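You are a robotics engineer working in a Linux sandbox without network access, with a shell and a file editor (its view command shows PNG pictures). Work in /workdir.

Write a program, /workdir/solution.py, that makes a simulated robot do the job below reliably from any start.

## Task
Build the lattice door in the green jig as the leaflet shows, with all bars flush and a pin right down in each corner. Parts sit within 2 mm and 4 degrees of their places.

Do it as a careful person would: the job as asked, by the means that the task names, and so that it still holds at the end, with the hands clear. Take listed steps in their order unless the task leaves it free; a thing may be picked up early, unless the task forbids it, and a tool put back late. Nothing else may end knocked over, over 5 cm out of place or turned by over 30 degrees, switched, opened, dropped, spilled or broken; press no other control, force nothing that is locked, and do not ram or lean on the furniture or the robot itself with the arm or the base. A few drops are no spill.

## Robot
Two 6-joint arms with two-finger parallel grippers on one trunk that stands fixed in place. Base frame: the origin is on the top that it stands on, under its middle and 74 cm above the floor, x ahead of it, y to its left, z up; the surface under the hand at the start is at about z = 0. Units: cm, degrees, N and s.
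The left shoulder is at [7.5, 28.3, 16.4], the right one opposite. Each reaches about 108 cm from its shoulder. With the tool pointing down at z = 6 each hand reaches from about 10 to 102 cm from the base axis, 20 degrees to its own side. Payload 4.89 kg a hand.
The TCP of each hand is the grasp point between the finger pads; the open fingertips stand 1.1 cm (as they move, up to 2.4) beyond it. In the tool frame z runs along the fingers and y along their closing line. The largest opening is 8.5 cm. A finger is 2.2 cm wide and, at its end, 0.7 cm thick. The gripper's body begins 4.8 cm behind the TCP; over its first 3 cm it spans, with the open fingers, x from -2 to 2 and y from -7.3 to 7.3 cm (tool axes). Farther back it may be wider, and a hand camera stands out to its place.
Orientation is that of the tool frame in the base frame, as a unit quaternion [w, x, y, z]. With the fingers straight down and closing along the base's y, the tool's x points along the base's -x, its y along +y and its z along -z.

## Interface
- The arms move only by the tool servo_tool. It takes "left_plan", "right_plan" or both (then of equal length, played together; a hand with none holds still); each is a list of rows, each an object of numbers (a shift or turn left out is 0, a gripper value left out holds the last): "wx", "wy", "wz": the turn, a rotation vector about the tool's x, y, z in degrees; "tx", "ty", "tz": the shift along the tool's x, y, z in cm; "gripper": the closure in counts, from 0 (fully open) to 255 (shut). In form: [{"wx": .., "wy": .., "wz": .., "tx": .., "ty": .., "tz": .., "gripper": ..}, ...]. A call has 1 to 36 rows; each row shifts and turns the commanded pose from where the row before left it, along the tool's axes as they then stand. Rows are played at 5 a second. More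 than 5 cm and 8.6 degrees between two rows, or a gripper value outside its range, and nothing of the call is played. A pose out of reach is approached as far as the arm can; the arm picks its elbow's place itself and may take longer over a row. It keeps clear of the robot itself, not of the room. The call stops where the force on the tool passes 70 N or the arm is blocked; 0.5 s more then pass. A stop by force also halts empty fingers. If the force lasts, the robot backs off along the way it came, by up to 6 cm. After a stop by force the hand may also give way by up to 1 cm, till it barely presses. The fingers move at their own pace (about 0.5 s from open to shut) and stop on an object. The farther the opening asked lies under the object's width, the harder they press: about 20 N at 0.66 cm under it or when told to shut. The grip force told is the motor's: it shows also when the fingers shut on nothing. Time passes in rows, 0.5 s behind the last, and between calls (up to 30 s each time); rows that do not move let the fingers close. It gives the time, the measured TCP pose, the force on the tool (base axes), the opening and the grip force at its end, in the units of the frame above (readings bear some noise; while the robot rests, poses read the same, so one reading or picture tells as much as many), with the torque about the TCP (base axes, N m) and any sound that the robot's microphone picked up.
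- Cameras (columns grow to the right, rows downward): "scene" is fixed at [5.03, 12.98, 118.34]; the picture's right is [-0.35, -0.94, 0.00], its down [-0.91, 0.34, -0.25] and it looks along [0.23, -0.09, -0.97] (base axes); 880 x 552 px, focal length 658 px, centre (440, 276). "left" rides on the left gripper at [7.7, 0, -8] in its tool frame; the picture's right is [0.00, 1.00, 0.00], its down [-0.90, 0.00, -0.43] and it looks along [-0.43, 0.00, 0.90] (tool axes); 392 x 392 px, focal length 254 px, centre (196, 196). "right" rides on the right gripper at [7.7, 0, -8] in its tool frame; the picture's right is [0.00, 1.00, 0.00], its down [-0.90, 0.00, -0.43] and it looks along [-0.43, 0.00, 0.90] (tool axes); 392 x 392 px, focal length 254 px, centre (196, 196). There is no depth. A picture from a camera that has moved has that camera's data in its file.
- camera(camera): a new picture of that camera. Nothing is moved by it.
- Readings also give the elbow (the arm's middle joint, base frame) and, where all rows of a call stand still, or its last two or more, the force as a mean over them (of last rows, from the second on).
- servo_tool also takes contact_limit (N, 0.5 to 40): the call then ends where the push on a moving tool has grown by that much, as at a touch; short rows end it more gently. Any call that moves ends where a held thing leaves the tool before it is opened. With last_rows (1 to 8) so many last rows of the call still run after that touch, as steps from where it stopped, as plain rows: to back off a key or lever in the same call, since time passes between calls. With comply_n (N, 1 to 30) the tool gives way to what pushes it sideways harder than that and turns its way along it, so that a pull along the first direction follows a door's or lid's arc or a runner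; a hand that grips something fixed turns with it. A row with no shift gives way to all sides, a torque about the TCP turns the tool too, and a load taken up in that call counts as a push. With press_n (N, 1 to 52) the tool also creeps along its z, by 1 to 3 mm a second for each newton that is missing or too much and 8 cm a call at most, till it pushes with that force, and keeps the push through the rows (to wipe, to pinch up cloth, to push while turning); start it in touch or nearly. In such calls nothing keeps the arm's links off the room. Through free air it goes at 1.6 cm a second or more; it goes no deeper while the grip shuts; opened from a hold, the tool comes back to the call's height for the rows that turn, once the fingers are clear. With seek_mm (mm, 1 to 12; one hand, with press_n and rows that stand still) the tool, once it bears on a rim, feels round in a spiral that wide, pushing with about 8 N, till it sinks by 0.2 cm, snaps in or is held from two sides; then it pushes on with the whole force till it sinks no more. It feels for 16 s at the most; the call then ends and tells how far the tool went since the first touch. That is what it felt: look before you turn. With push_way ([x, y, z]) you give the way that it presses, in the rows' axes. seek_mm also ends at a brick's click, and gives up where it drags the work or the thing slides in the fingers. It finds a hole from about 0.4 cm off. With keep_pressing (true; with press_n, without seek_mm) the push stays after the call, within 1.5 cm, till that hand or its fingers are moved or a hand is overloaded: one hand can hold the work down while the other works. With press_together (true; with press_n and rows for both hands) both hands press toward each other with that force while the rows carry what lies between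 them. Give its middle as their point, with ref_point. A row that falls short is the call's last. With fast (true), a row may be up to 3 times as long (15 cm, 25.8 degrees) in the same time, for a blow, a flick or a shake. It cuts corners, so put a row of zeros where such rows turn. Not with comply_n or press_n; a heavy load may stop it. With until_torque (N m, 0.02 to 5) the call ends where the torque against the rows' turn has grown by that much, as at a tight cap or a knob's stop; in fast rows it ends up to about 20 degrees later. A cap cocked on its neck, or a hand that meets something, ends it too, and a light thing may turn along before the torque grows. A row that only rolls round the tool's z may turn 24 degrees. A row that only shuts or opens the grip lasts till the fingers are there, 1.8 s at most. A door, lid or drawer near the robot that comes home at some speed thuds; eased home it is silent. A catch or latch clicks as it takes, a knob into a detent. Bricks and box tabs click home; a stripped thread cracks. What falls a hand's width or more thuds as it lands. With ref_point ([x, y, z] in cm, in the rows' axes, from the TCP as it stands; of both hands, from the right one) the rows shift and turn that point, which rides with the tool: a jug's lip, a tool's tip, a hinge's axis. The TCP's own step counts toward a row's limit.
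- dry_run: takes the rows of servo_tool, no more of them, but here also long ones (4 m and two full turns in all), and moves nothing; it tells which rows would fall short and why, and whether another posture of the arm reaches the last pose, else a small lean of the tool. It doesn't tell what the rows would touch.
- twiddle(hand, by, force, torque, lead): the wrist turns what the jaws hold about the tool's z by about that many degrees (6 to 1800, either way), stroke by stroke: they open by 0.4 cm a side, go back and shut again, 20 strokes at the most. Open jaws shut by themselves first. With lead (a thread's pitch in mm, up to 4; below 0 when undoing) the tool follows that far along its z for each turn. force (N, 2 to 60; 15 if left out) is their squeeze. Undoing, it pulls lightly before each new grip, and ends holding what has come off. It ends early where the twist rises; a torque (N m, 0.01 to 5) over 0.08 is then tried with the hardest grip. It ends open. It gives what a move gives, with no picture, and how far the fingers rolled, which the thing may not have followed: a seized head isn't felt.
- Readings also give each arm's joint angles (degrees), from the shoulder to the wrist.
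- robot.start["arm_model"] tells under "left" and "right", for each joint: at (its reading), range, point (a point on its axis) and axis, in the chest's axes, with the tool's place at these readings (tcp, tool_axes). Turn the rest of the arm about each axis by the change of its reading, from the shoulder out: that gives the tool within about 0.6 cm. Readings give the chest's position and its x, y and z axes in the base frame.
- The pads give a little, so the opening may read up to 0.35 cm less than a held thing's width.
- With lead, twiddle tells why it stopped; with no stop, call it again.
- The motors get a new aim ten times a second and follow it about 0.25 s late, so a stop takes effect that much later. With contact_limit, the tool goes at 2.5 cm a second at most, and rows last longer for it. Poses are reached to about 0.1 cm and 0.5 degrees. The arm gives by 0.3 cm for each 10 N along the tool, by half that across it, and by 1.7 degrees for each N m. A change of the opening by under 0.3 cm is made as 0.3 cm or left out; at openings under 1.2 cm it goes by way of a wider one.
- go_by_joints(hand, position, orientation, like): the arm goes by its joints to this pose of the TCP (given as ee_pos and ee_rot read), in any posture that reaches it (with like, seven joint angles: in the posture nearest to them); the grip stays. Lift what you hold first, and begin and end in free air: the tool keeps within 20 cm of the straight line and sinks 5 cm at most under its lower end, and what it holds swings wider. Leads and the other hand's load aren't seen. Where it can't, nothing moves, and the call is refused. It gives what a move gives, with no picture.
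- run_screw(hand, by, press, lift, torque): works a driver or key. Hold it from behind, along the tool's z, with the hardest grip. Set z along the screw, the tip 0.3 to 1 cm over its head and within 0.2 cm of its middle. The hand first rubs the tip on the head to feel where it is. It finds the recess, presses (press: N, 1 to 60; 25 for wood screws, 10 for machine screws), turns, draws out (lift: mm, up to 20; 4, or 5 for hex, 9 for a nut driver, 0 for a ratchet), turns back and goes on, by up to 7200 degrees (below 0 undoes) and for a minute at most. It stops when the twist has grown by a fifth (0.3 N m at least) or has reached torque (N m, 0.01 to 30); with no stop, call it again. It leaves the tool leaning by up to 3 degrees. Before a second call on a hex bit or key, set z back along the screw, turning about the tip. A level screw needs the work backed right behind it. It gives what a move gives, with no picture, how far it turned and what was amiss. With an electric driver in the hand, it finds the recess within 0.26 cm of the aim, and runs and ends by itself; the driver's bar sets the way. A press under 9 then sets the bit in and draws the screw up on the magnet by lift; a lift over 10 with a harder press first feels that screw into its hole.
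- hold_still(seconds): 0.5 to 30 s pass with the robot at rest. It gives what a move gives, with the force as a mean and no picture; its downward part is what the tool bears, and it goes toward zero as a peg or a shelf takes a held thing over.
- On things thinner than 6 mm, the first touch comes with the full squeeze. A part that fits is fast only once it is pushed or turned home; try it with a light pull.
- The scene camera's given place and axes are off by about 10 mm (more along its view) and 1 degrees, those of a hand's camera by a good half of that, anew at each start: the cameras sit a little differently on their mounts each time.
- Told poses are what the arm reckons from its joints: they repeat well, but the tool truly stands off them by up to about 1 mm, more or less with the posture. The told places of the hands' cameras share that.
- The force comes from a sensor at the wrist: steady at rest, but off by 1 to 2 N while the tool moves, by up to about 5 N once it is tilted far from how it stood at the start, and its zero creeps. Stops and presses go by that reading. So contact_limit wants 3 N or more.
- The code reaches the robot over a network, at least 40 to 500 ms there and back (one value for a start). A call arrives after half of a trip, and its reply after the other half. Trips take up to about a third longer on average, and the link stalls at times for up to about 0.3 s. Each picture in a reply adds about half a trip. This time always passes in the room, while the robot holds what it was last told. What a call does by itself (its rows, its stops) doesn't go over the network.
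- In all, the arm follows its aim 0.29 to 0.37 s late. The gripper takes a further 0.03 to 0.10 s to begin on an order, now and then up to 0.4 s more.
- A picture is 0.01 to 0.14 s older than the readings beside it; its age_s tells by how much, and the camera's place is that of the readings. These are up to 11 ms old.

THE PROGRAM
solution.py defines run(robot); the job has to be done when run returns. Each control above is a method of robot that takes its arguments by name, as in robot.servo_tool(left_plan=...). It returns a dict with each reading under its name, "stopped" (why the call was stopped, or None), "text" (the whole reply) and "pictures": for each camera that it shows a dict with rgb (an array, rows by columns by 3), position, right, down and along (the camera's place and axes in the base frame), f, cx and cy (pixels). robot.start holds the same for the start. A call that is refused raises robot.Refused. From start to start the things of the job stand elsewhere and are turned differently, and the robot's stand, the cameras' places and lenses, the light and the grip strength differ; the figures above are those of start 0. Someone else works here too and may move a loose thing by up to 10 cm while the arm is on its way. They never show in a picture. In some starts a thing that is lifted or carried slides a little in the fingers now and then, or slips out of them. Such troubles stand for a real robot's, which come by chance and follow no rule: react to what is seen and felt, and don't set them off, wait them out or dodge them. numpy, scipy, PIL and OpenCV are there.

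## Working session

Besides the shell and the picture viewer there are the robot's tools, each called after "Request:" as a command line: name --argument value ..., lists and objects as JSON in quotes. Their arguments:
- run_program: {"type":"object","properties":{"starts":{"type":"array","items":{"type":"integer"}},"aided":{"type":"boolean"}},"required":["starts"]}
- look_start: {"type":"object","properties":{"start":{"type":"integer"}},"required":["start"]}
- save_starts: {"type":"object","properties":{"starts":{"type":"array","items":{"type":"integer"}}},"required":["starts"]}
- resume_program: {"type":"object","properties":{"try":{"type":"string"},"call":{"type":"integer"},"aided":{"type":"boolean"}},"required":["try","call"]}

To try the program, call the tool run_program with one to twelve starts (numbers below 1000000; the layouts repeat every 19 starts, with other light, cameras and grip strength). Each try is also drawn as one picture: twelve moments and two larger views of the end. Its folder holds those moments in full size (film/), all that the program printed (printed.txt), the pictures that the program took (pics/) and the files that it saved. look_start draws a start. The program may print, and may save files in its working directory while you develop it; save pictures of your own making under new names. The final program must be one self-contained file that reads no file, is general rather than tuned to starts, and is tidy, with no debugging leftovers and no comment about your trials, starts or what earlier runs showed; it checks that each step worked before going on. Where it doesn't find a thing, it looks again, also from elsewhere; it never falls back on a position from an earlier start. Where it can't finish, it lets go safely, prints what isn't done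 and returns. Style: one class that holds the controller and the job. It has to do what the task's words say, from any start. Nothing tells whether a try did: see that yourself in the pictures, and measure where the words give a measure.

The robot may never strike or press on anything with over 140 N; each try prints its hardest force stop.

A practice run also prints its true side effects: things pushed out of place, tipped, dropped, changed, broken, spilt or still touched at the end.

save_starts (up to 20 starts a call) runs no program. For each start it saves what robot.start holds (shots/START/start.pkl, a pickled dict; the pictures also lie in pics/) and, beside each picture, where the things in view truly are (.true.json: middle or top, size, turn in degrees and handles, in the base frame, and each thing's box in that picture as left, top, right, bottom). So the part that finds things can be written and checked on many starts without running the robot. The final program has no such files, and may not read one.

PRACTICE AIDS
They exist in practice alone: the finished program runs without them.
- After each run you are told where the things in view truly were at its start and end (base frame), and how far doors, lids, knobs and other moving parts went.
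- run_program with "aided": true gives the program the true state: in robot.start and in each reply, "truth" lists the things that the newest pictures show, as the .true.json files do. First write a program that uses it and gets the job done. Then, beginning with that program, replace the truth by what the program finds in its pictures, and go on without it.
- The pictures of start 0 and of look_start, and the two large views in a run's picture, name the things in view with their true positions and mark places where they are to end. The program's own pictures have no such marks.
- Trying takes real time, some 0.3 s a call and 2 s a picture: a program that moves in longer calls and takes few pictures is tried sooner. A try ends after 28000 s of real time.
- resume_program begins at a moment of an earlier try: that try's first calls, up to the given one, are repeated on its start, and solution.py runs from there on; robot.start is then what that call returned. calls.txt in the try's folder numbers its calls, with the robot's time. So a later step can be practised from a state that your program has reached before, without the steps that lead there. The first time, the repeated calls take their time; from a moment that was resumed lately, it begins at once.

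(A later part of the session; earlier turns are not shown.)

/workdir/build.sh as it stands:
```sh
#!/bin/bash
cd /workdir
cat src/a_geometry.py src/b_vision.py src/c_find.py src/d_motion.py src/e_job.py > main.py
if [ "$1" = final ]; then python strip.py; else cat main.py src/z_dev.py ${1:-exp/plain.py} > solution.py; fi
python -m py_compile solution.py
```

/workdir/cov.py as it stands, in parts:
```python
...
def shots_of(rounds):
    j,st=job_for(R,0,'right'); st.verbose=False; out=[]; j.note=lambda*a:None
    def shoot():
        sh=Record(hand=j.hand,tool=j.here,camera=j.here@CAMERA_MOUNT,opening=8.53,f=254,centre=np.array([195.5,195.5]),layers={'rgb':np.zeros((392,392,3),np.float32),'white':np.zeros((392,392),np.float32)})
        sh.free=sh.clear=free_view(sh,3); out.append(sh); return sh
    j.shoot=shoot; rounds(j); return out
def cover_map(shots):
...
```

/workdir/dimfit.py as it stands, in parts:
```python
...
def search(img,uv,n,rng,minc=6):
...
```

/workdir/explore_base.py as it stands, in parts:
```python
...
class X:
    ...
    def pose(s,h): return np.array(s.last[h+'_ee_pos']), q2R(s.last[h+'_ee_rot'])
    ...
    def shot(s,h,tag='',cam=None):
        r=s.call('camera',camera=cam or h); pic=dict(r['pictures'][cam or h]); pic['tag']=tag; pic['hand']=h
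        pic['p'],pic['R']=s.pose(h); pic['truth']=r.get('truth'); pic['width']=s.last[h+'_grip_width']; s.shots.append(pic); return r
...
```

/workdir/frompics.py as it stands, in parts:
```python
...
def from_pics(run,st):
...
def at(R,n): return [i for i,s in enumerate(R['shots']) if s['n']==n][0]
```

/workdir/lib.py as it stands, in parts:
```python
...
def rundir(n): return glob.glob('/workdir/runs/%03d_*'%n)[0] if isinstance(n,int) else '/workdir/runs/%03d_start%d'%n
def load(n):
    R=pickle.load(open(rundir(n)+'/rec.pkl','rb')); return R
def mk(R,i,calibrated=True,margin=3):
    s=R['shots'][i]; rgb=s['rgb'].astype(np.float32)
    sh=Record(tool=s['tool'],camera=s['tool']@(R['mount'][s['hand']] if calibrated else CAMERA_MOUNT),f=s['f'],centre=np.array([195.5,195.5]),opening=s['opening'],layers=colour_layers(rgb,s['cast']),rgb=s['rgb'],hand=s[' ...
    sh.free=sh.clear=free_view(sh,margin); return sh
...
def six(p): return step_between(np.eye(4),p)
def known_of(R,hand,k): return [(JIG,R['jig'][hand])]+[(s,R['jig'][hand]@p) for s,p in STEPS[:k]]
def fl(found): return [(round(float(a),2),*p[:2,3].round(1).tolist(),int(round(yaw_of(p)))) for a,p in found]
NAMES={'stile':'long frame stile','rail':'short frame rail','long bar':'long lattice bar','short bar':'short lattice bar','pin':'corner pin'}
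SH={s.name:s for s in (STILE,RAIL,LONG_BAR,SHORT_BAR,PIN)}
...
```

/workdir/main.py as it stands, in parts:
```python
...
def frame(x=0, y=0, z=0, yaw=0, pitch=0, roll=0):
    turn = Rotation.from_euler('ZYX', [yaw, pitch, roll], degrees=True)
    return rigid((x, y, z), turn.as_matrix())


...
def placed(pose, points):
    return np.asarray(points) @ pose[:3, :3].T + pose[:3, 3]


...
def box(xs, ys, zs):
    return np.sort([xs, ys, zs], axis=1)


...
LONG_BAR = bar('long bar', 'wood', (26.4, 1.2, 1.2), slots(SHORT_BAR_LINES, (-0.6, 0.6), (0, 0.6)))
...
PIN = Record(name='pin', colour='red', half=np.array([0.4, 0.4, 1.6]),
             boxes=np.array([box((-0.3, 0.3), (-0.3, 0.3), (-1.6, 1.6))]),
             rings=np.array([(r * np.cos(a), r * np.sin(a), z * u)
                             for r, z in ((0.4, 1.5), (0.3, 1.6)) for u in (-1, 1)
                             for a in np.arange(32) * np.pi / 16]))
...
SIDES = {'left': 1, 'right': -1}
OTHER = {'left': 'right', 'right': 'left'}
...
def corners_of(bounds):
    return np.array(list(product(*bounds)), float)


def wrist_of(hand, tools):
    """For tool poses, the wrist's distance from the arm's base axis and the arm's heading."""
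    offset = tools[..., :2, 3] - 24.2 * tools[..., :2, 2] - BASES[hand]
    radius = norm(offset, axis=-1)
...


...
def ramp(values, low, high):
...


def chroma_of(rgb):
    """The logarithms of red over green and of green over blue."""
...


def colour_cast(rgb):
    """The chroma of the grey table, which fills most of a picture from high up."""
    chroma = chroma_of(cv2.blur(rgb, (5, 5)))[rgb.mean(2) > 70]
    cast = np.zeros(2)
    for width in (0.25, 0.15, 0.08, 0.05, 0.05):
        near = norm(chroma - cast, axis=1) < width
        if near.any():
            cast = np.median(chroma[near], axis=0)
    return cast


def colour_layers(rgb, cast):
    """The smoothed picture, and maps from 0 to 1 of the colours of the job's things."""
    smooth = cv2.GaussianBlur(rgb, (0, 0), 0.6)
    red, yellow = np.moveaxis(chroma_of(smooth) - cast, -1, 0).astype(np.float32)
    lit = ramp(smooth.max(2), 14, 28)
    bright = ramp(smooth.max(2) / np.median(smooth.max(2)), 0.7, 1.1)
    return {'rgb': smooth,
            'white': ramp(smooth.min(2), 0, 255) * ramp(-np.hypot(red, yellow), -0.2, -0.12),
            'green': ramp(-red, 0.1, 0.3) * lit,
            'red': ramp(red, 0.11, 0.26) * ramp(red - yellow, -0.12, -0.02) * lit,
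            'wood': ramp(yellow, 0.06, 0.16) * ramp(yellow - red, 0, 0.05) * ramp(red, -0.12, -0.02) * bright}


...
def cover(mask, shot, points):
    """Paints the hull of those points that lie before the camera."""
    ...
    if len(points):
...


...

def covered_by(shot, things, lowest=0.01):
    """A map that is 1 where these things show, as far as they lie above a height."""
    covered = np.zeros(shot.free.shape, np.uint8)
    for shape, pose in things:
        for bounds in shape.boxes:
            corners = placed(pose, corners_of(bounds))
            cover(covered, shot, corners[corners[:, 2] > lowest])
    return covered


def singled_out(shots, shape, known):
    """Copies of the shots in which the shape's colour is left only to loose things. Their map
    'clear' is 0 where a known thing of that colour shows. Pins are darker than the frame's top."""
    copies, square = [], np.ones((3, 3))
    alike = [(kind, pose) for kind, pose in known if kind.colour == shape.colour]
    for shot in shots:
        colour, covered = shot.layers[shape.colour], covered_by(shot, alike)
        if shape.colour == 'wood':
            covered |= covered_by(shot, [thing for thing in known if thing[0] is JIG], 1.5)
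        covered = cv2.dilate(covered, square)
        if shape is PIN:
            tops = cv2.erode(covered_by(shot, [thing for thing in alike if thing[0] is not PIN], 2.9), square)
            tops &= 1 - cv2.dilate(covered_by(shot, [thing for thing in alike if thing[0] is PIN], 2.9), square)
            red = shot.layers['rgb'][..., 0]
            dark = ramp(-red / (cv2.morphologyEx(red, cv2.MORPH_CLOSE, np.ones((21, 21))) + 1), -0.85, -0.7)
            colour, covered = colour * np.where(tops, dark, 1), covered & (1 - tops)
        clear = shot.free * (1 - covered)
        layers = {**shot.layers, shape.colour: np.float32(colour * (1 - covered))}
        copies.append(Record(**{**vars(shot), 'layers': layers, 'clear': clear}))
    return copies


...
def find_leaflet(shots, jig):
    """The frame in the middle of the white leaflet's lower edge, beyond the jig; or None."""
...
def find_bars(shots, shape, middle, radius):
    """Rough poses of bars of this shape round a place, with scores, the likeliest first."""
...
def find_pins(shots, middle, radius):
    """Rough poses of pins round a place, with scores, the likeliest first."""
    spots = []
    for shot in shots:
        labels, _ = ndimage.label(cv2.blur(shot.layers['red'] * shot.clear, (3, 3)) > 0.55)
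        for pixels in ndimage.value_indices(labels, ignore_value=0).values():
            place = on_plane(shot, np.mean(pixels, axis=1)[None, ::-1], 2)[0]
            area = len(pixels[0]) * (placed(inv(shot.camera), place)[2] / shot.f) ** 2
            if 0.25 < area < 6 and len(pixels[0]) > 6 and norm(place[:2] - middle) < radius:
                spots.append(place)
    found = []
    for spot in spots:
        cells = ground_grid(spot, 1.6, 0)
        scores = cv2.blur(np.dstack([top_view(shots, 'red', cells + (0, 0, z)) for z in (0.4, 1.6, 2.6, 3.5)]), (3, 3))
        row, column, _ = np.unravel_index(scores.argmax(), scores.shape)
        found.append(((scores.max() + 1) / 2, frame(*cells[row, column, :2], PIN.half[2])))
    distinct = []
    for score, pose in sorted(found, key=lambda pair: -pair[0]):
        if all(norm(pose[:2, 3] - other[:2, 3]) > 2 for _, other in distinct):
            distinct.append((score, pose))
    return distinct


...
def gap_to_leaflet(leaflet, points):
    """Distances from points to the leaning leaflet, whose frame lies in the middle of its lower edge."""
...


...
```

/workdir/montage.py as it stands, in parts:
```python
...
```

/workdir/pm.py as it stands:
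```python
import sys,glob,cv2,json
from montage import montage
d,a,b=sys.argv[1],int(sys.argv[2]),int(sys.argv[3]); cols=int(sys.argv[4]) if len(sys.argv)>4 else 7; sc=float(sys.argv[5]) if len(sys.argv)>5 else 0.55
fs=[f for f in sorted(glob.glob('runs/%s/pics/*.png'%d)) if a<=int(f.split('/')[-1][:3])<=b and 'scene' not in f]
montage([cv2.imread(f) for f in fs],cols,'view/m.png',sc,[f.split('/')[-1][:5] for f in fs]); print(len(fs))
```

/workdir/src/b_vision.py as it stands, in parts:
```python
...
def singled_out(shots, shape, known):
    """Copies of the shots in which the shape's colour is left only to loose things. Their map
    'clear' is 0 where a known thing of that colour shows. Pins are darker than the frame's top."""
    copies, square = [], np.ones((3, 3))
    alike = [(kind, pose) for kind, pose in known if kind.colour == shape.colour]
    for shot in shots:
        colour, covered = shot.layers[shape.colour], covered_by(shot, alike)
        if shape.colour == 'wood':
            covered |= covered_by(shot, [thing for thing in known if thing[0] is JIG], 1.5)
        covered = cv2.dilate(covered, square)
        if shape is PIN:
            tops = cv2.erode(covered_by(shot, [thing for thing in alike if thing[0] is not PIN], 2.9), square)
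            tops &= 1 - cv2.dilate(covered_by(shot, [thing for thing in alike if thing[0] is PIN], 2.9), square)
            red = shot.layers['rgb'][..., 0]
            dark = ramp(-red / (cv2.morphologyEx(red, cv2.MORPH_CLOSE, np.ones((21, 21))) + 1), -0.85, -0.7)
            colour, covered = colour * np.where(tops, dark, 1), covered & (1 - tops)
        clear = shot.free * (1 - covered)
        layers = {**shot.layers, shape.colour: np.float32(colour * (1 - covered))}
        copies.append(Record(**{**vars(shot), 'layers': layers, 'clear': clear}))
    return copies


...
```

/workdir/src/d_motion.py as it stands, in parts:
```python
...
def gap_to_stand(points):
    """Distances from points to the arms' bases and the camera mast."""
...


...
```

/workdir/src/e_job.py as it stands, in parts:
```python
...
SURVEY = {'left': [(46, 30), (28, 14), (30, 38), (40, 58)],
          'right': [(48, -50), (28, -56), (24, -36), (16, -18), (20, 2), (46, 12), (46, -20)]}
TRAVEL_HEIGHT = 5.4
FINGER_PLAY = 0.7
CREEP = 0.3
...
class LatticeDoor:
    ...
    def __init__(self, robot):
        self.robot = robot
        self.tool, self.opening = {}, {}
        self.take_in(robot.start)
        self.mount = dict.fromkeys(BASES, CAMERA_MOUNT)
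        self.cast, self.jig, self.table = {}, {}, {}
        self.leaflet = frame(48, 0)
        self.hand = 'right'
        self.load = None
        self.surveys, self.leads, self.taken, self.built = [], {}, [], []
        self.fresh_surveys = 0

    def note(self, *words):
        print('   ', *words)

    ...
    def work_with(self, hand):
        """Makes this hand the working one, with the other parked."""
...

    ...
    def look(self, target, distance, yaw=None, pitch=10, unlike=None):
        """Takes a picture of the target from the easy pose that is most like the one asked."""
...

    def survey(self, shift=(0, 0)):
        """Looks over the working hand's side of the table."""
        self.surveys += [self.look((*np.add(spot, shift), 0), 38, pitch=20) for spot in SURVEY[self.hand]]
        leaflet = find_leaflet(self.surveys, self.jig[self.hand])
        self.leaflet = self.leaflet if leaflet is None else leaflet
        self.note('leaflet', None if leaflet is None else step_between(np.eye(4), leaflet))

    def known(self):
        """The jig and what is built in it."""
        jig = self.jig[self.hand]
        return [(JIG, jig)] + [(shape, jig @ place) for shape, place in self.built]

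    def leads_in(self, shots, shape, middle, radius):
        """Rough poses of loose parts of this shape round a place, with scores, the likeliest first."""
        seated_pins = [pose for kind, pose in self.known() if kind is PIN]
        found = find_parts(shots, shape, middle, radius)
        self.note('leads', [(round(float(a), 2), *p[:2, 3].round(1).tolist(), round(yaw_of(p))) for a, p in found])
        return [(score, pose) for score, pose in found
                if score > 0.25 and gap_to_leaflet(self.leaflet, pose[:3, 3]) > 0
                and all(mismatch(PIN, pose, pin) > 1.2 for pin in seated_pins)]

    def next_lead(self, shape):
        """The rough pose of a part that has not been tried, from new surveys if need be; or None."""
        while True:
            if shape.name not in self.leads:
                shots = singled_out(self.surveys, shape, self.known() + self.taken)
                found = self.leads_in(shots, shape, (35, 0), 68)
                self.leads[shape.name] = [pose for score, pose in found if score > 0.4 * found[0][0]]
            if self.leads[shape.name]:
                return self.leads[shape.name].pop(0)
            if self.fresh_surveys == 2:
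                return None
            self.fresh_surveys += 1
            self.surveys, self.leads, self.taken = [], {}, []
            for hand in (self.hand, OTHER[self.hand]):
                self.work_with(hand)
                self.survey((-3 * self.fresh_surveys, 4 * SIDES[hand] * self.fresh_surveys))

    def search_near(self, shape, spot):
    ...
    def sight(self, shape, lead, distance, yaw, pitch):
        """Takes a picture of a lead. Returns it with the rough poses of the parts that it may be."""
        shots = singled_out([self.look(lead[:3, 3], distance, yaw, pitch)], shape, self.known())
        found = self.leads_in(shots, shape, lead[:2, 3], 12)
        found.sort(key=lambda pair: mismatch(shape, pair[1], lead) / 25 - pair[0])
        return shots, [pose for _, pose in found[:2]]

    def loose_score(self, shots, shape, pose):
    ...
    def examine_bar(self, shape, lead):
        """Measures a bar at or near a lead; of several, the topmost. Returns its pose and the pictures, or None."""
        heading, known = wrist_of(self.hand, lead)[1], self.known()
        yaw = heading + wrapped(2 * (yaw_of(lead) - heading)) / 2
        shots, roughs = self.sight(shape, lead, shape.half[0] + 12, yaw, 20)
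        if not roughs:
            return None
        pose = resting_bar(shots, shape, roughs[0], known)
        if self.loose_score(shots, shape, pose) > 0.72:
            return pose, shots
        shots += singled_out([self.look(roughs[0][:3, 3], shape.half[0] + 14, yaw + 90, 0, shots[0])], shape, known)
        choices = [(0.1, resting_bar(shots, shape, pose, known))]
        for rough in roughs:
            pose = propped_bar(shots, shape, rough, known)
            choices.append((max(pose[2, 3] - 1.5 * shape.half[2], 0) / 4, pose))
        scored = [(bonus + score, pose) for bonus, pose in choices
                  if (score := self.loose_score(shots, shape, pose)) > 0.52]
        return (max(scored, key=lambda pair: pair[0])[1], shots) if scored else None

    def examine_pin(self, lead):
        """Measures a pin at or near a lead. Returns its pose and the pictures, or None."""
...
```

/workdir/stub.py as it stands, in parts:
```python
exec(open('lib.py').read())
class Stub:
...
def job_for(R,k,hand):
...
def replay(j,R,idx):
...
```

View /workdir/view/m.png

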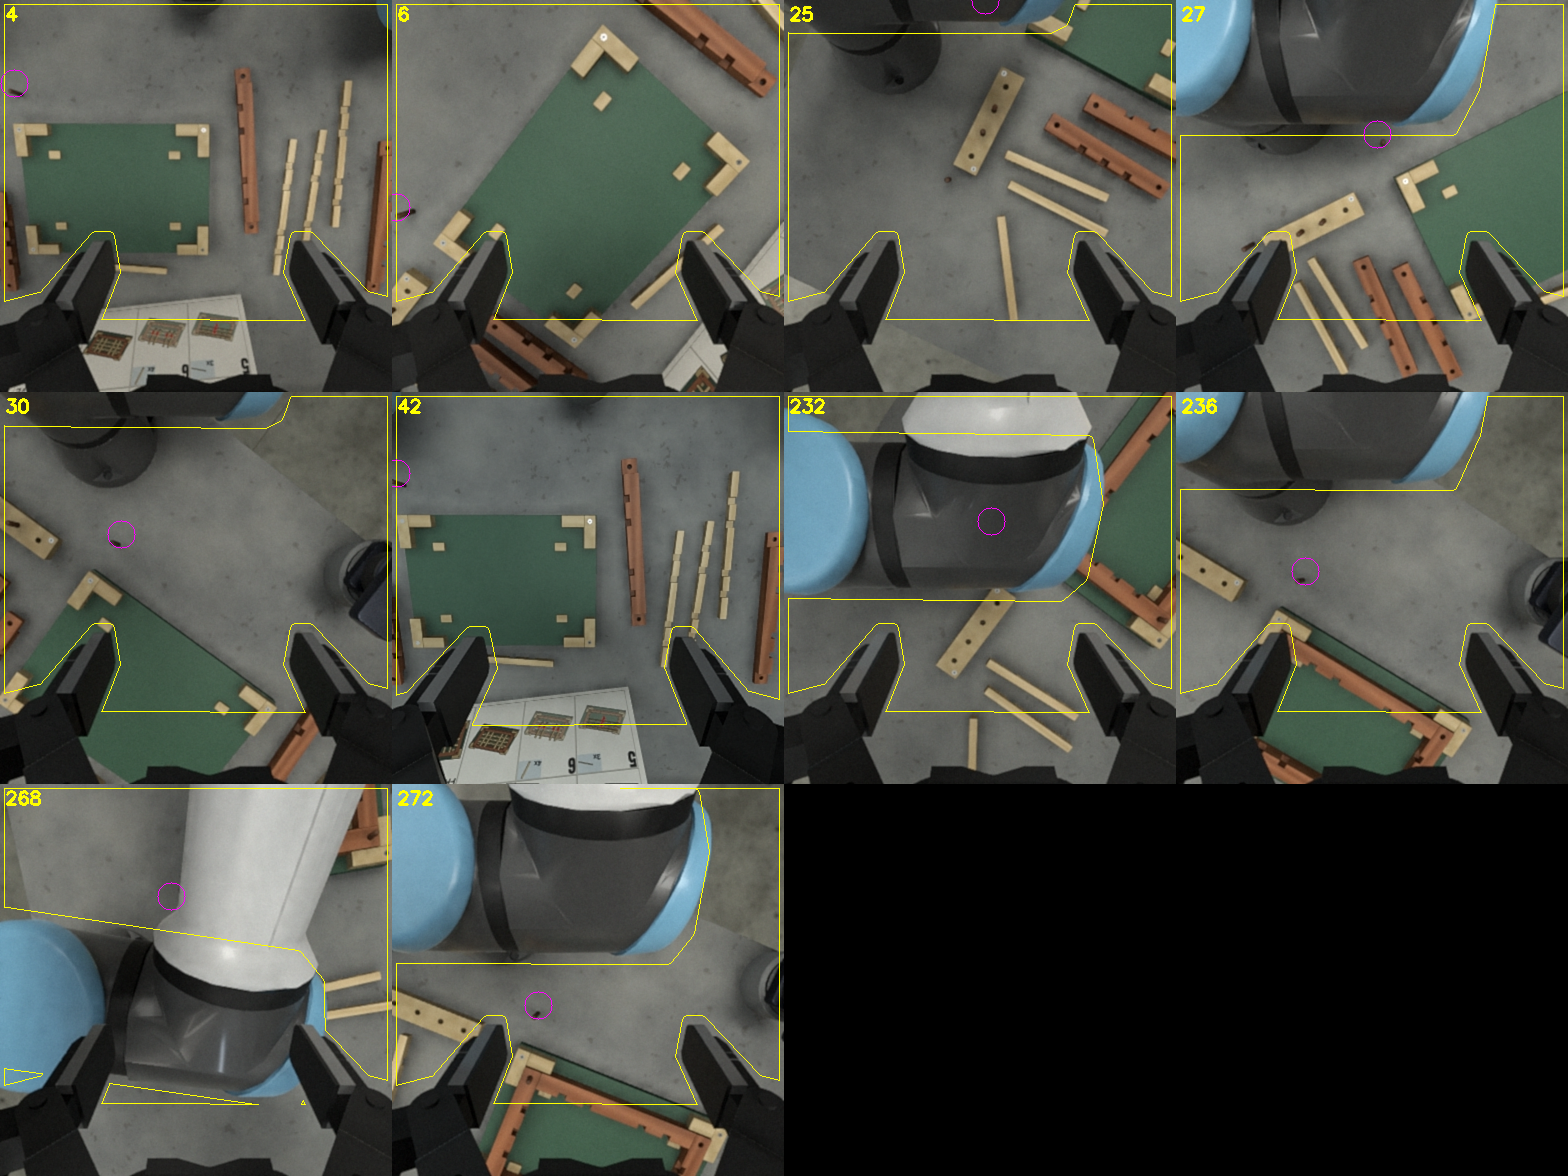

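```bash
cd /workdir && cp -r src old/src_v3b && python - <<'E'
def sub(path, old, new):
    s=open(path).read(); assert s.count(old)==1,(path,old,s.count(old)); open(path,'w').write(s.replace(old,new))
V='src/b_vision.py'
sub(V,'''    chroma = chroma_of(cv2.blur(rgb, (5, 5)))[rgb.mean(2) > 70]
    cast = np.zeros(2)
    for width in (0.25, 0.15, 0.08, 0.05, 0.05):
''','''    chroma = chroma_of(cv2.blur(rgb, (5, 5)))[(rgb.mean(2) > 0.7 * np.median(rgb)) & (rgb.max(2) < 245)]
    cast = np.zeros(2)
    for width in (0.4, 0.25, 0.15, 0.08, 0.05, 0.05):
''')
sub(V,'''    """The smoothed picture, and maps from 0 to 1 of the colours of the job's things."""
''','''    """The smoothed picture, and maps from 0 to 1 of the colours of the job's things.
    What is burnt out has no hue, but only wood and paper get so bright."""
''')
sub(V,'''    lit = ramp(smooth.max(2), 14, 28)
    bright = ramp(smooth.max(2) / np.median(smooth.max(2)), 0.7, 1.1)
    return {'rgb': smooth,
            'white': ramp(smooth.min(2), 0, 255) * ramp(-np.hypot(red, yellow), -0.2, -0.12),
            'green': ramp(-red, 0.1, 0.3) * lit,
            'red': ramp(red, 0.11, 0.26) * ramp(red - yellow, -0.12, -0.02) * lit,
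            'wood': ramp(yellow, 0.06, 0.16) * ramp(yellow - red, 0, 0.05) * ramp(red, -0.12, -0.02) * bright}
''','''    burnt = ramp(smooth[..., 1], 236, 248)
    lit = ramp(smooth.max(2), 14, 28) * (1 - burnt)
    bright = ramp(smooth.max(2) / np.median(smooth.max(2)), 0.7, 1.1)
    wood = ramp(yellow, 0.06, 0.16) * ramp(yellow - red, 0, 0.05) * ramp(red, -0.12, -0.02) * bright
    return {'rgb': smooth,
            'white': ramp(smooth.min(2), 0, 255) * np.maximum(ramp(-np.hypot(red, yellow), -0.2, -0.12), burnt),
            'green': ramp(-red, 0.1, 0.3) * lit,
            'red': ramp(red, 0.11, 0.26) * ramp(red - yellow, -0.12, -0.02) * lit,
            'reddish': ramp(red, 0.05, 0.13) * ramp(red - yellow, -0.07, -0.01) * lit,
            'wood': np.minimum(wood + burnt, 1)}
''')
sub(V,'''            corners = placed(pose, corners_of(bounds))
            cover(covered, shot, corners[corners[:, 2] > lowest])
''','''            corners = placed(pose, corners_of(bounds))
            if corners[:, 2].max() > lowest:
                cover(covered, shot, np.maximum(corners, (-np.inf, -np.inf, lowest)))
''')
sub(V,'def covered_by(shot, things, lowest=0.01):','def covered_by(shot, things, lowest=0):')
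sub(V,'''    'clear' is 0 where a known thing of that colour shows. Pins are darker than the frame's top."""''',
'''    'clear' is 0 where a known thing of that colour shows. Pins are darker than the frame's top
    and the table, and so thin that from afar only a tinge of their colour is left."""''')
sub(V,'''            colour, covered = colour * np.where(tops, dark, 1), covered & (1 - tops)
''','''            colour = np.where(tops, colour * dark, np.maximum(colour, shot.layers['reddish'] * dark))
            covered &= 1 - tops
''')
sub('src/a_geometry.py','boxes=np.array([box((-0.3, 0.3), (-0.3, 0.3), (-1.6, 1.6))]),','boxes=np.array([box((-0.3, 0.3), (-0.3, 0.3), (-1.6, 1.6))]),')
sub('src/c_find.py','if 0.25 < area < 6 and len(pixels[0]) > 6 and','if 0.12 < area < 6 and len(pixels[0]) > 5 and')
E
./build.sh; cat > g1.py <<'E'
# pin leads in the first survey and in close views, against truth
exec(open('frompics.py').read())
from multiprocessing import Pool
def work(st):
    R=load((16,st)); S=R['shots']; L=open(rundir((16,st))+'/log.txt').read()
    import re
    n0=int(re.search(r'== prepared at call (\d+)',L)[1]); idx=[i for i,s in enumerate(S) if s['n']<=n0]
    idx=[i for h in ('right','left') for k,i in enumerate([i for i in idx if S[i]['hand']==h]) if k<2 or k>5]
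    T={}
    for i in idx:
        for t in S[i]['truth'] or []: T[(t['name'],round(t['centre'][0]),round(t['centre'][1]))]=t
    pins=np.array([t['centre'][:2] for t in T.values() if t['name']=='corner pin'])
    taken=[(SH[{v:k for k,v in NAMES.items()}[t['name']]],frame(*t['centre'],t['yaw'])) for t in T.values() if 'frame' in t['name']]
    sv=singled_out([mk(R,i) for i in idx],PIN,known_of(R,'right',4)+taken)
    f=[(a,p) for a,p in find_pins(sv,(35,0),68) if a>0.25 and gap_to_leaflet(R['leaflet'],p[:3,3])>0]
    tr=[round(float(a),2) for a,p in f if norm(pins-p[:2,3],axis=1).min()<2]; fa=fl([(a,p) for a,p in f if norm(pins-p[:2,3],axis=1).min()>=2])
    return '%d pins %d true %s false %s'%(st,len(pins),tr,[x[:3] for x in fa])
if __name__=='__main__':
    with Pool(2) as p: print('\n'.join(p.map(work,sorted(int(d.split('start')[1]) for d in glob.glob('runs/016_start*')))))
E
python g1.py; cat old/src_v3b/[a-e]_*.py > main.py; echo OLD; python g1.py; ./build.sh
```

```text
3 pins 4 true [0.97, 0.96, 0.92, 0.81] false []
4 pins 4 true [0.98, 0.8, 0.79, 0.79] false []
6 pins 4 true [0.95, 0.86, 0.8, 0.79] false [(0.81, 7.6, 45.7)]
7 pins 4 true [0.96, 0.93, 0.52, 0.45] false [(1.0, 69.7, -12.6), (0.71, 7.2, -34.9), (0.64, 61.3, 63.2)]
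9 pins 4 true [0.95, 0.84, 0.84, 0.76] false []
10 pins 4 true [0.99, 0.98, 0.93, 0.72] false []
12 pins 4 true [0.99, 0.96, 0.71, 0.66] false [(0.5, 9.1, 34.7)]
13 pins 4 true [0.98, 0.98, 0.8, 0.76] false []
14 pins 4 true [0.98, 0.95, 0.81, 0.79] false []
15 pins 4 true [0.92, 0.82, 0.79, 0.78] false [(0.78, 26.8, 29.3), (0.78, 45.3, 30.1), (0.74, 36.2, 29.7), (0.73, 39.1, 29.7), (0.71, 42.1, 30.1), (0.67, 48.1, 30.1), (0.62, 63.5, 49.0), (0.5, 32.9, 30.2), (0.5, 29.6, 29.8)]
17 pins 4 true [0.98, 0.95, 0.79, 0.79] false []
18 pins 4 true [0.92, 0.64, 0.6, 0.59] false []
OLD
3 pins 4 true [0.89, 0.82, 0.8, 0.79] false [(0.69, 36.5, -22.7), (0.66, 33.8, 26.1), (0.65, 38.2, 26.1), (0.65, 47.5, 28.7), (0.61, 44.8, 28.7), (0.58, 41.9, 28.7), (0.5, 41.7, 22.7)]
4 pins 4 true [0.86, 0.78, 0.76, 0.66] false [(0.66, 47.2, 7.6)]
6 pins 4 true [0.81, 0.81, 0.74, 0.71] false []
7 pins 4 true [0.72, 0.68, 0.48, 0.42] false [(1.0, 69.7, -12.6)]
9 pins 4 true [0.84, 0.81, 0.73, 0.67] false [(0.76, 36.9, 28.1), (0.5, 37.0, -18.1)]
10 pins 4 true [0.9, 0.87, 0.74, 0.65] false [(0.68, 50.6, -24.1), (0.57, 36.7, 27.3)]
12 pins 4 true [0.9, 0.81, 0.69, 0.61] false []
13 pins 4 true [0.86, 0.75, 0.72, 0.49] false []
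14 pins 4 true [0.85, 0.83, 0.78, 0.68] false []
15 pins 4 true [0.79, 0.73, 0.72, 0.71] false [(0.5, 40.1, 22.5)]
17 pins 4 true [0.92, 0.87, 0.77, 0.72] false [(0.5, 33.4, 27.8), (0.5, 28.3, -27.8)]
18 pins 4 true [0.61, 0.58, 0.55, 0.53] false [(0.64, 35.3, -22.3), (0.51, 31.3, 30.6), (0.5, 36.6, 24.2)]
```

```bash
cd /workdir && python - <<'E'
def sub(path, old, new):
    s=open(path).read(); assert s.count(old)==1,(path,old,s.count(old)); open(path,'w').write(s.replace(old,new))
V='src/b_vision.py'; J='src/e_job.py'
sub(V,"covered = cv2.dilate(covered, square)","covered = cv2.dilate(covered, square, iterations=2 if shape is PIN else 1)")
sub(J,'''TRAVEL_HEIGHT = 5.4
''','''CLOSE_SURVEY = [(46, 8), (48, 32), (48, 56), (30, 62), (14, 62), (28, 42), (30, 12), (18, 26), (8, 12)]
TRAVEL_HEIGHT = 5.4
''')
sub(J,'''    def survey(self, shift=(0, 0)):
        """Looks over the working hand's side of the table."""
        self.surveys += [self.look((*np.add(spot, shift), 0), 38, pitch=20) for spot in SURVEY[self.hand]]
''','''    def survey(self):
        """Looks over the working hand's side of the table."""
        self.surveys += [self.look((x, y, 0), 38, pitch=20) for x, y in SURVEY[self.hand]]
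''')
sub(J,'''    def known(self):
''','''    def survey_again(self, turn):
        """Forgets all leads and looks over the whole table from nearer, with the hands turned."""
        self.surveys, self.leads, self.taken = [], {}, []
        for hand in (self.hand, OTHER[self.hand]):
            self.work_with(hand)
            for x, y in CLOSE_SURVEY:
                spot = (x, y * SIDES[hand], 0)
                self.surveys.append(self.look(spot, 29, wrist_of(hand, frame(*spot))[1] + turn))

    def known(self):
''')
sub(J,'''            if self.fresh_surveys == 2:
                return None
            self.fresh_surveys += 1
            self.surveys, self.leads, self.taken = [], {}, []
            for hand in (self.hand, OTHER[self.hand]):
                self.work_with(hand)
                self.survey((-3 * self.fresh_surveys, 4 * SIDES[hand] * self.fresh_surveys))
''','''            if not turns:
                return None
            self.survey_again(turns.pop())
''')
sub(J,'''    def next_lead(self, shape):
        """The rough pose of a part that has not been tried, from new surveys if need be; or None."""
''','''    def next_lead(self, shape, turns):
        """The rough pose of a part that has not been tried, or None. If need be, the table
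        is surveyed again, which uses up one of the turns."""
''')
sub(J,'''        self.fresh_surveys = 0

    def note''','''
    def note''')
sub(J,'''        self.fresh_surveys = 0
        for _ in range(20):
            lead = self.next_lead(shape)
''','''        turns = [-45, 45]
        for _ in range(24):
            lead = self.next_lead(shape, turns)
''')
sub(J,'''                if score > 0.25 and gap_to_leaflet(self.leaflet, pose[:3, 3]) > 0
''','''                if score > 0.25 and gap_to_leaflet(self.leaflet, pose[:3, 3]) > 0 and gap_to_stand(pose[:3, 3]) > 1
''')
sub(J,'''        return shots, [pose for _, pose in found[:2]]
''','''        return shots, [pose for _, pose in found[:2]] or [lead]
''')
sub(J,'''        if not roughs:
            return None
''','')
E
./build.sh; python g1.py; cat > t.py <<'E'
__name__='x'; exec(open('cov.py').read())
cv2.imwrite('view/m.png',np.vstack([cover_map(shots_of(lambda j:j.survey_again(t))) for t in (45,-45)]))
E
python t.py
```

```text
3 pins 4 true [0.97, 0.96, 0.92, 0.81] false []
4 pins 4 true [0.98, 0.8, 0.79, 0.79] false []
6 pins 4 true [0.95, 0.86, 0.8, 0.79] false [(0.81, 7.6, 45.7)]
7 pins 4 true [0.96, 0.93, 0.52, 0.45] false [(1.0, 69.7, -12.6), (0.64, 61.3, 63.2)]
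9 pins 4 true [0.95, 0.84, 0.84, 0.76] false []
10 pins 4 true [0.99, 0.98, 0.93, 0.72] false []
12 pins 4 true [0.99, 0.96, 0.71, 0.66] false [(0.5, 9.1, 34.7)]
13 pins 4 true [0.98, 0.98, 0.8, 0.76] false []
14 pins 4 true [0.98, 0.95, 0.81, 0.79] false []
15 pins 4 true [0.92, 0.82, 0.79, 0.78] false [(0.68, 45.4, 30.2), (0.62, 63.5, 49.0), (0.6, 39.3, 29.9), (0.6, 41.7, 30.0), (0.56, 36.4, 29.9), (0.5, 29.6, 29.8)]
17 pins 4 true [0.98, 0.95, 0.79, 0.79] false []
18 pins 4 true [0.92, 0.64, 0.6, 0.59] false []
```

View /workdir/view/m.png

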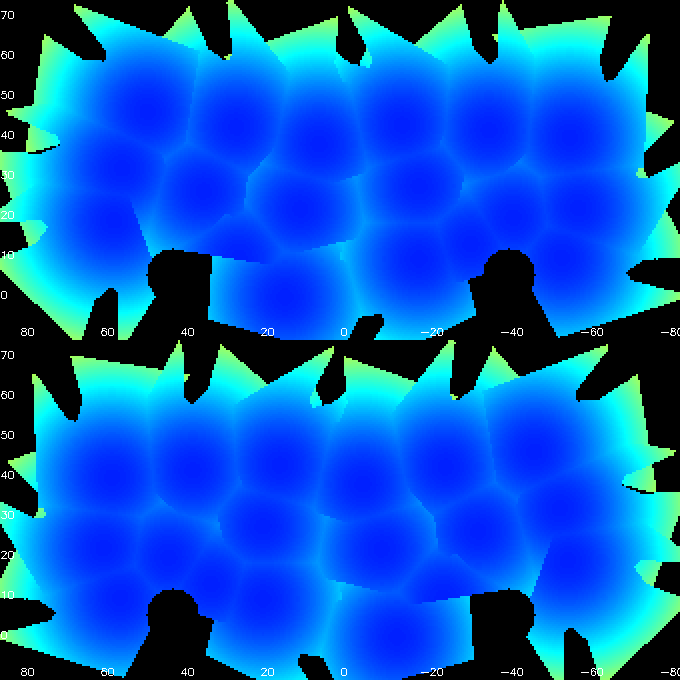

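```bash
cd /workdir && cat > t.py <<'E'
exec(open('frompics.py').read()); exec(open('stub.py').read().replace("exec(open('lib.py').read())",""))
R=from_pics(17,24); known=known_of(R,'right',7)
for n in (242,260,272,278,295): print(n,fl(find_pins(singled_out([mk(R,at(R,n))],PIN,known),(17,-33),14)))
j,st=job_for(R,7,'right'); replay(j,R,[at(R,260),at(R,159)]); r=j.examine_pin(frame(16.5,-31.7,1.6)); print(r and six(r[0]))
for lo,hi in ((227,252),(263,288)):
    sv=singled_out([mk(R,i) for i,s in enumerate(R['shots']) if lo<=s['n']<=hi],PIN,known); print(fl(find_pins(sv,(35,0),68)))
for st_,rng,ex in ((27,(263,288),(238,)),(28,(284,308),(317,320))):
    R=from_pics(17,st_); known=known_of(R,'left',10)
    sv=[mk(R,i) for i,s in enumerate(R['shots']) if rng[0]<=s['n']<=rng[1]]
    print(st_,fl(find_bars(singled_out(sv,LONG_BAR,known),LONG_BAR,(35,0),68)))
    idx=[i for h in ('right','left') for k,i in enumerate([i for i,s in enumerate(R['shots']) if s['hand']==h and s['n']<=70]) if k<2 or k>5]
    sv=[mk(R,i) for i in idx]
    print('first survey',fl(find_bars(singled_out(sv,LONG_BAR,known_of(R,'left',8)),LONG_BAR,(35,0),68)), six(find_leaflet(sv,R['jig']['left'])))
    j,st=job_for(R,9 if st_==27 else 10,'left'); replay(j,R,[at(R,n) for n in ex]*2)
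    r=j.examine_bar(LONG_BAR,frame(36.4,43,0.6,-1) if st_==27 else frame(33.2,38.1,0.6,-13)); print(r and six(r[0]))
E
python t.py; python pm.py 017_start28 232 322 8 0.48
```

```text
242 [(0.98, 16.4, -31.8, 0), (0.81, 25.4, -29.9, 0)]
260 [(0.8, 27.7, -29.0, 0), (0.78, 17.7, -31.4, 0)]
272 [(0.94, 18.0, -31.6, 0), (0.62, 27.9, -27.4, 0)]
278 [(0.99, 16.8, -31.7, 0), (0.71, 26.2, -29.6, 0)]
295 [(0.82, 17.7, -31.5, 0), (0.68, 27.1, -29.0, 0)]
    leads [(0.8, 27.7, -29.0, 0), (0.78, 17.7, -31.4, 0)]
    seen [  17.715  -31.454    1.596    0.004    0.002 -129.827] 0.91
[  17.715  -31.454    1.596    0.004    0.002 -129.827]
[(1.0, 63.5, -6.8, 0), (0.99, 64.1, -9.2, 0), (0.93, 17.7, -31.5, 0), (0.91, 26.6, -1.4, 0), (0.81, 25.4, -29.9, 0), (0.75, 64.3, -1.0, 0), (0.68, 28.5, -27.2, 0), (0.62, 44.9, -0.0, 0), (0.62, 44.0, -28.1, 0)]
[(1.0, 64.1, -9.4, 0), (1.0, 65.9, -5.9, 0), (0.97, 26.3, -1.3, 0), (0.85, 25.7, -29.7, 0), (0.65, 62.6, 7.6, 0), (0.63, 17.8, -31.5, 0), (0.63, 44.4, -1.2, 0), (0.59, 42.0, -25.2, 0), (0.57, 44.1, -28.2, 0)]
27 [(0.78, 36.4, 43.0, 0), (0.43, 34.6, -26.2, -2), (0.37, 34.8, -22.4, 2), (0.24, 25.4, -36.8, -6), (0.24, 53.4, 1.6, 82)]
first survey [(0.87, 45.6, 50.8, 2), (0.86, 38.4, 46.4, 2), (0.78, 36.4, 43.0, 0), (0.43, 34.6, -26.2, -2), (0.37, 34.8, -22.4, 2), (0.23, 53.0, -1.0, 84), (0.23, 25.4, -36.6, -6), (0.17, 72.0, 73.8, 74), (0.16, 72.8, 72.2, 68)] [58.938 21.897  0.     0.     0.     0.   ]
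    leads [(0.84, 38.4, 46.4, 2), (0.83, 36.4, 43.0, 0)]
    seen [36.459 42.928  0.6    0.     0.    -0.857] 0.74
[36.459 42.928  0.6    0.     0.    -0.857]
28 [(0.8, 33.2, 38.0, -14), (0.4, 29.2, -28.8, -2), (0.32, 38.6, -45.8, -78), (0.24, 34.4, -36.0, -2), (0.23, 46.0, -5.0, -82), (0.15, 69.4, 64.8, 74)]
first survey [(0.94, 32.8, 47.6, 0), (0.91, 32.8, 44.2, 0), (0.83, 33.2, 38.0, -14), (0.38, 29.2, -28.8, -2), (0.32, 39.0, -47.6, -78), (0.25, 34.4, -36.0, -2), (0.24, 46.0, -5.0, -82)] [53.627 14.838  0.     0.     0.     2.   ]
    leads [(0.74, 33.2, 38.1, -14)]
    seen [ 33.132  38.077   0.6    -0.     -0.    -13.321] 0.8
[ 33.132  38.077   0.6    -0.     -0.    -13.321]
25
```

View /workdir/view/m.png

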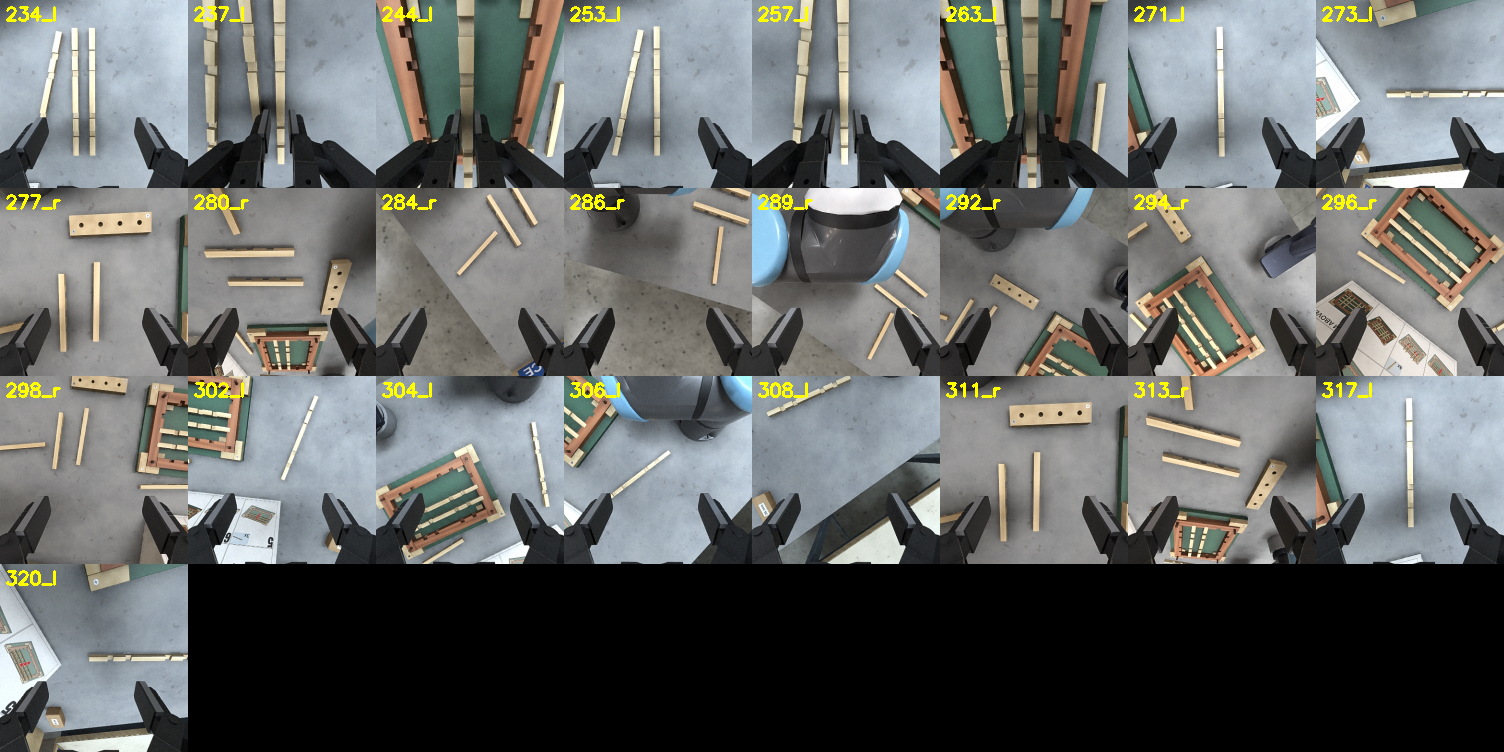

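```bash
cd /workdir && sed -i 's/mismatch(PIN, pose, pin) > 1.2/mismatch(PIN, pose, pin) > 2/' src/e_job.py && ./build.sh && python t3.py | grep -v '^  '
```

```text
2.369931936264038
0.15015220642089844
12.975861310958862
0.27640414237976074
drop view
[(0.77, 29.0, 31.4, -4), (0.77, 33.6, 31.6, 32)]
0.7637019157409668
0.5684843063354492
0.7256333827972412
0.5534288883209229
0.7047162055969238
0.37734198570251465
1.6619043350219727
0.5585546493530273
hand over
stile 90 True
stile 180 True
stile 270 True
rail 90 True
rail 180 True
rail 270 True
long bar 90 True
long bar 180 True
long bar 270 True
short bar 90 True
short bar 180 True
short bar 270 True
```

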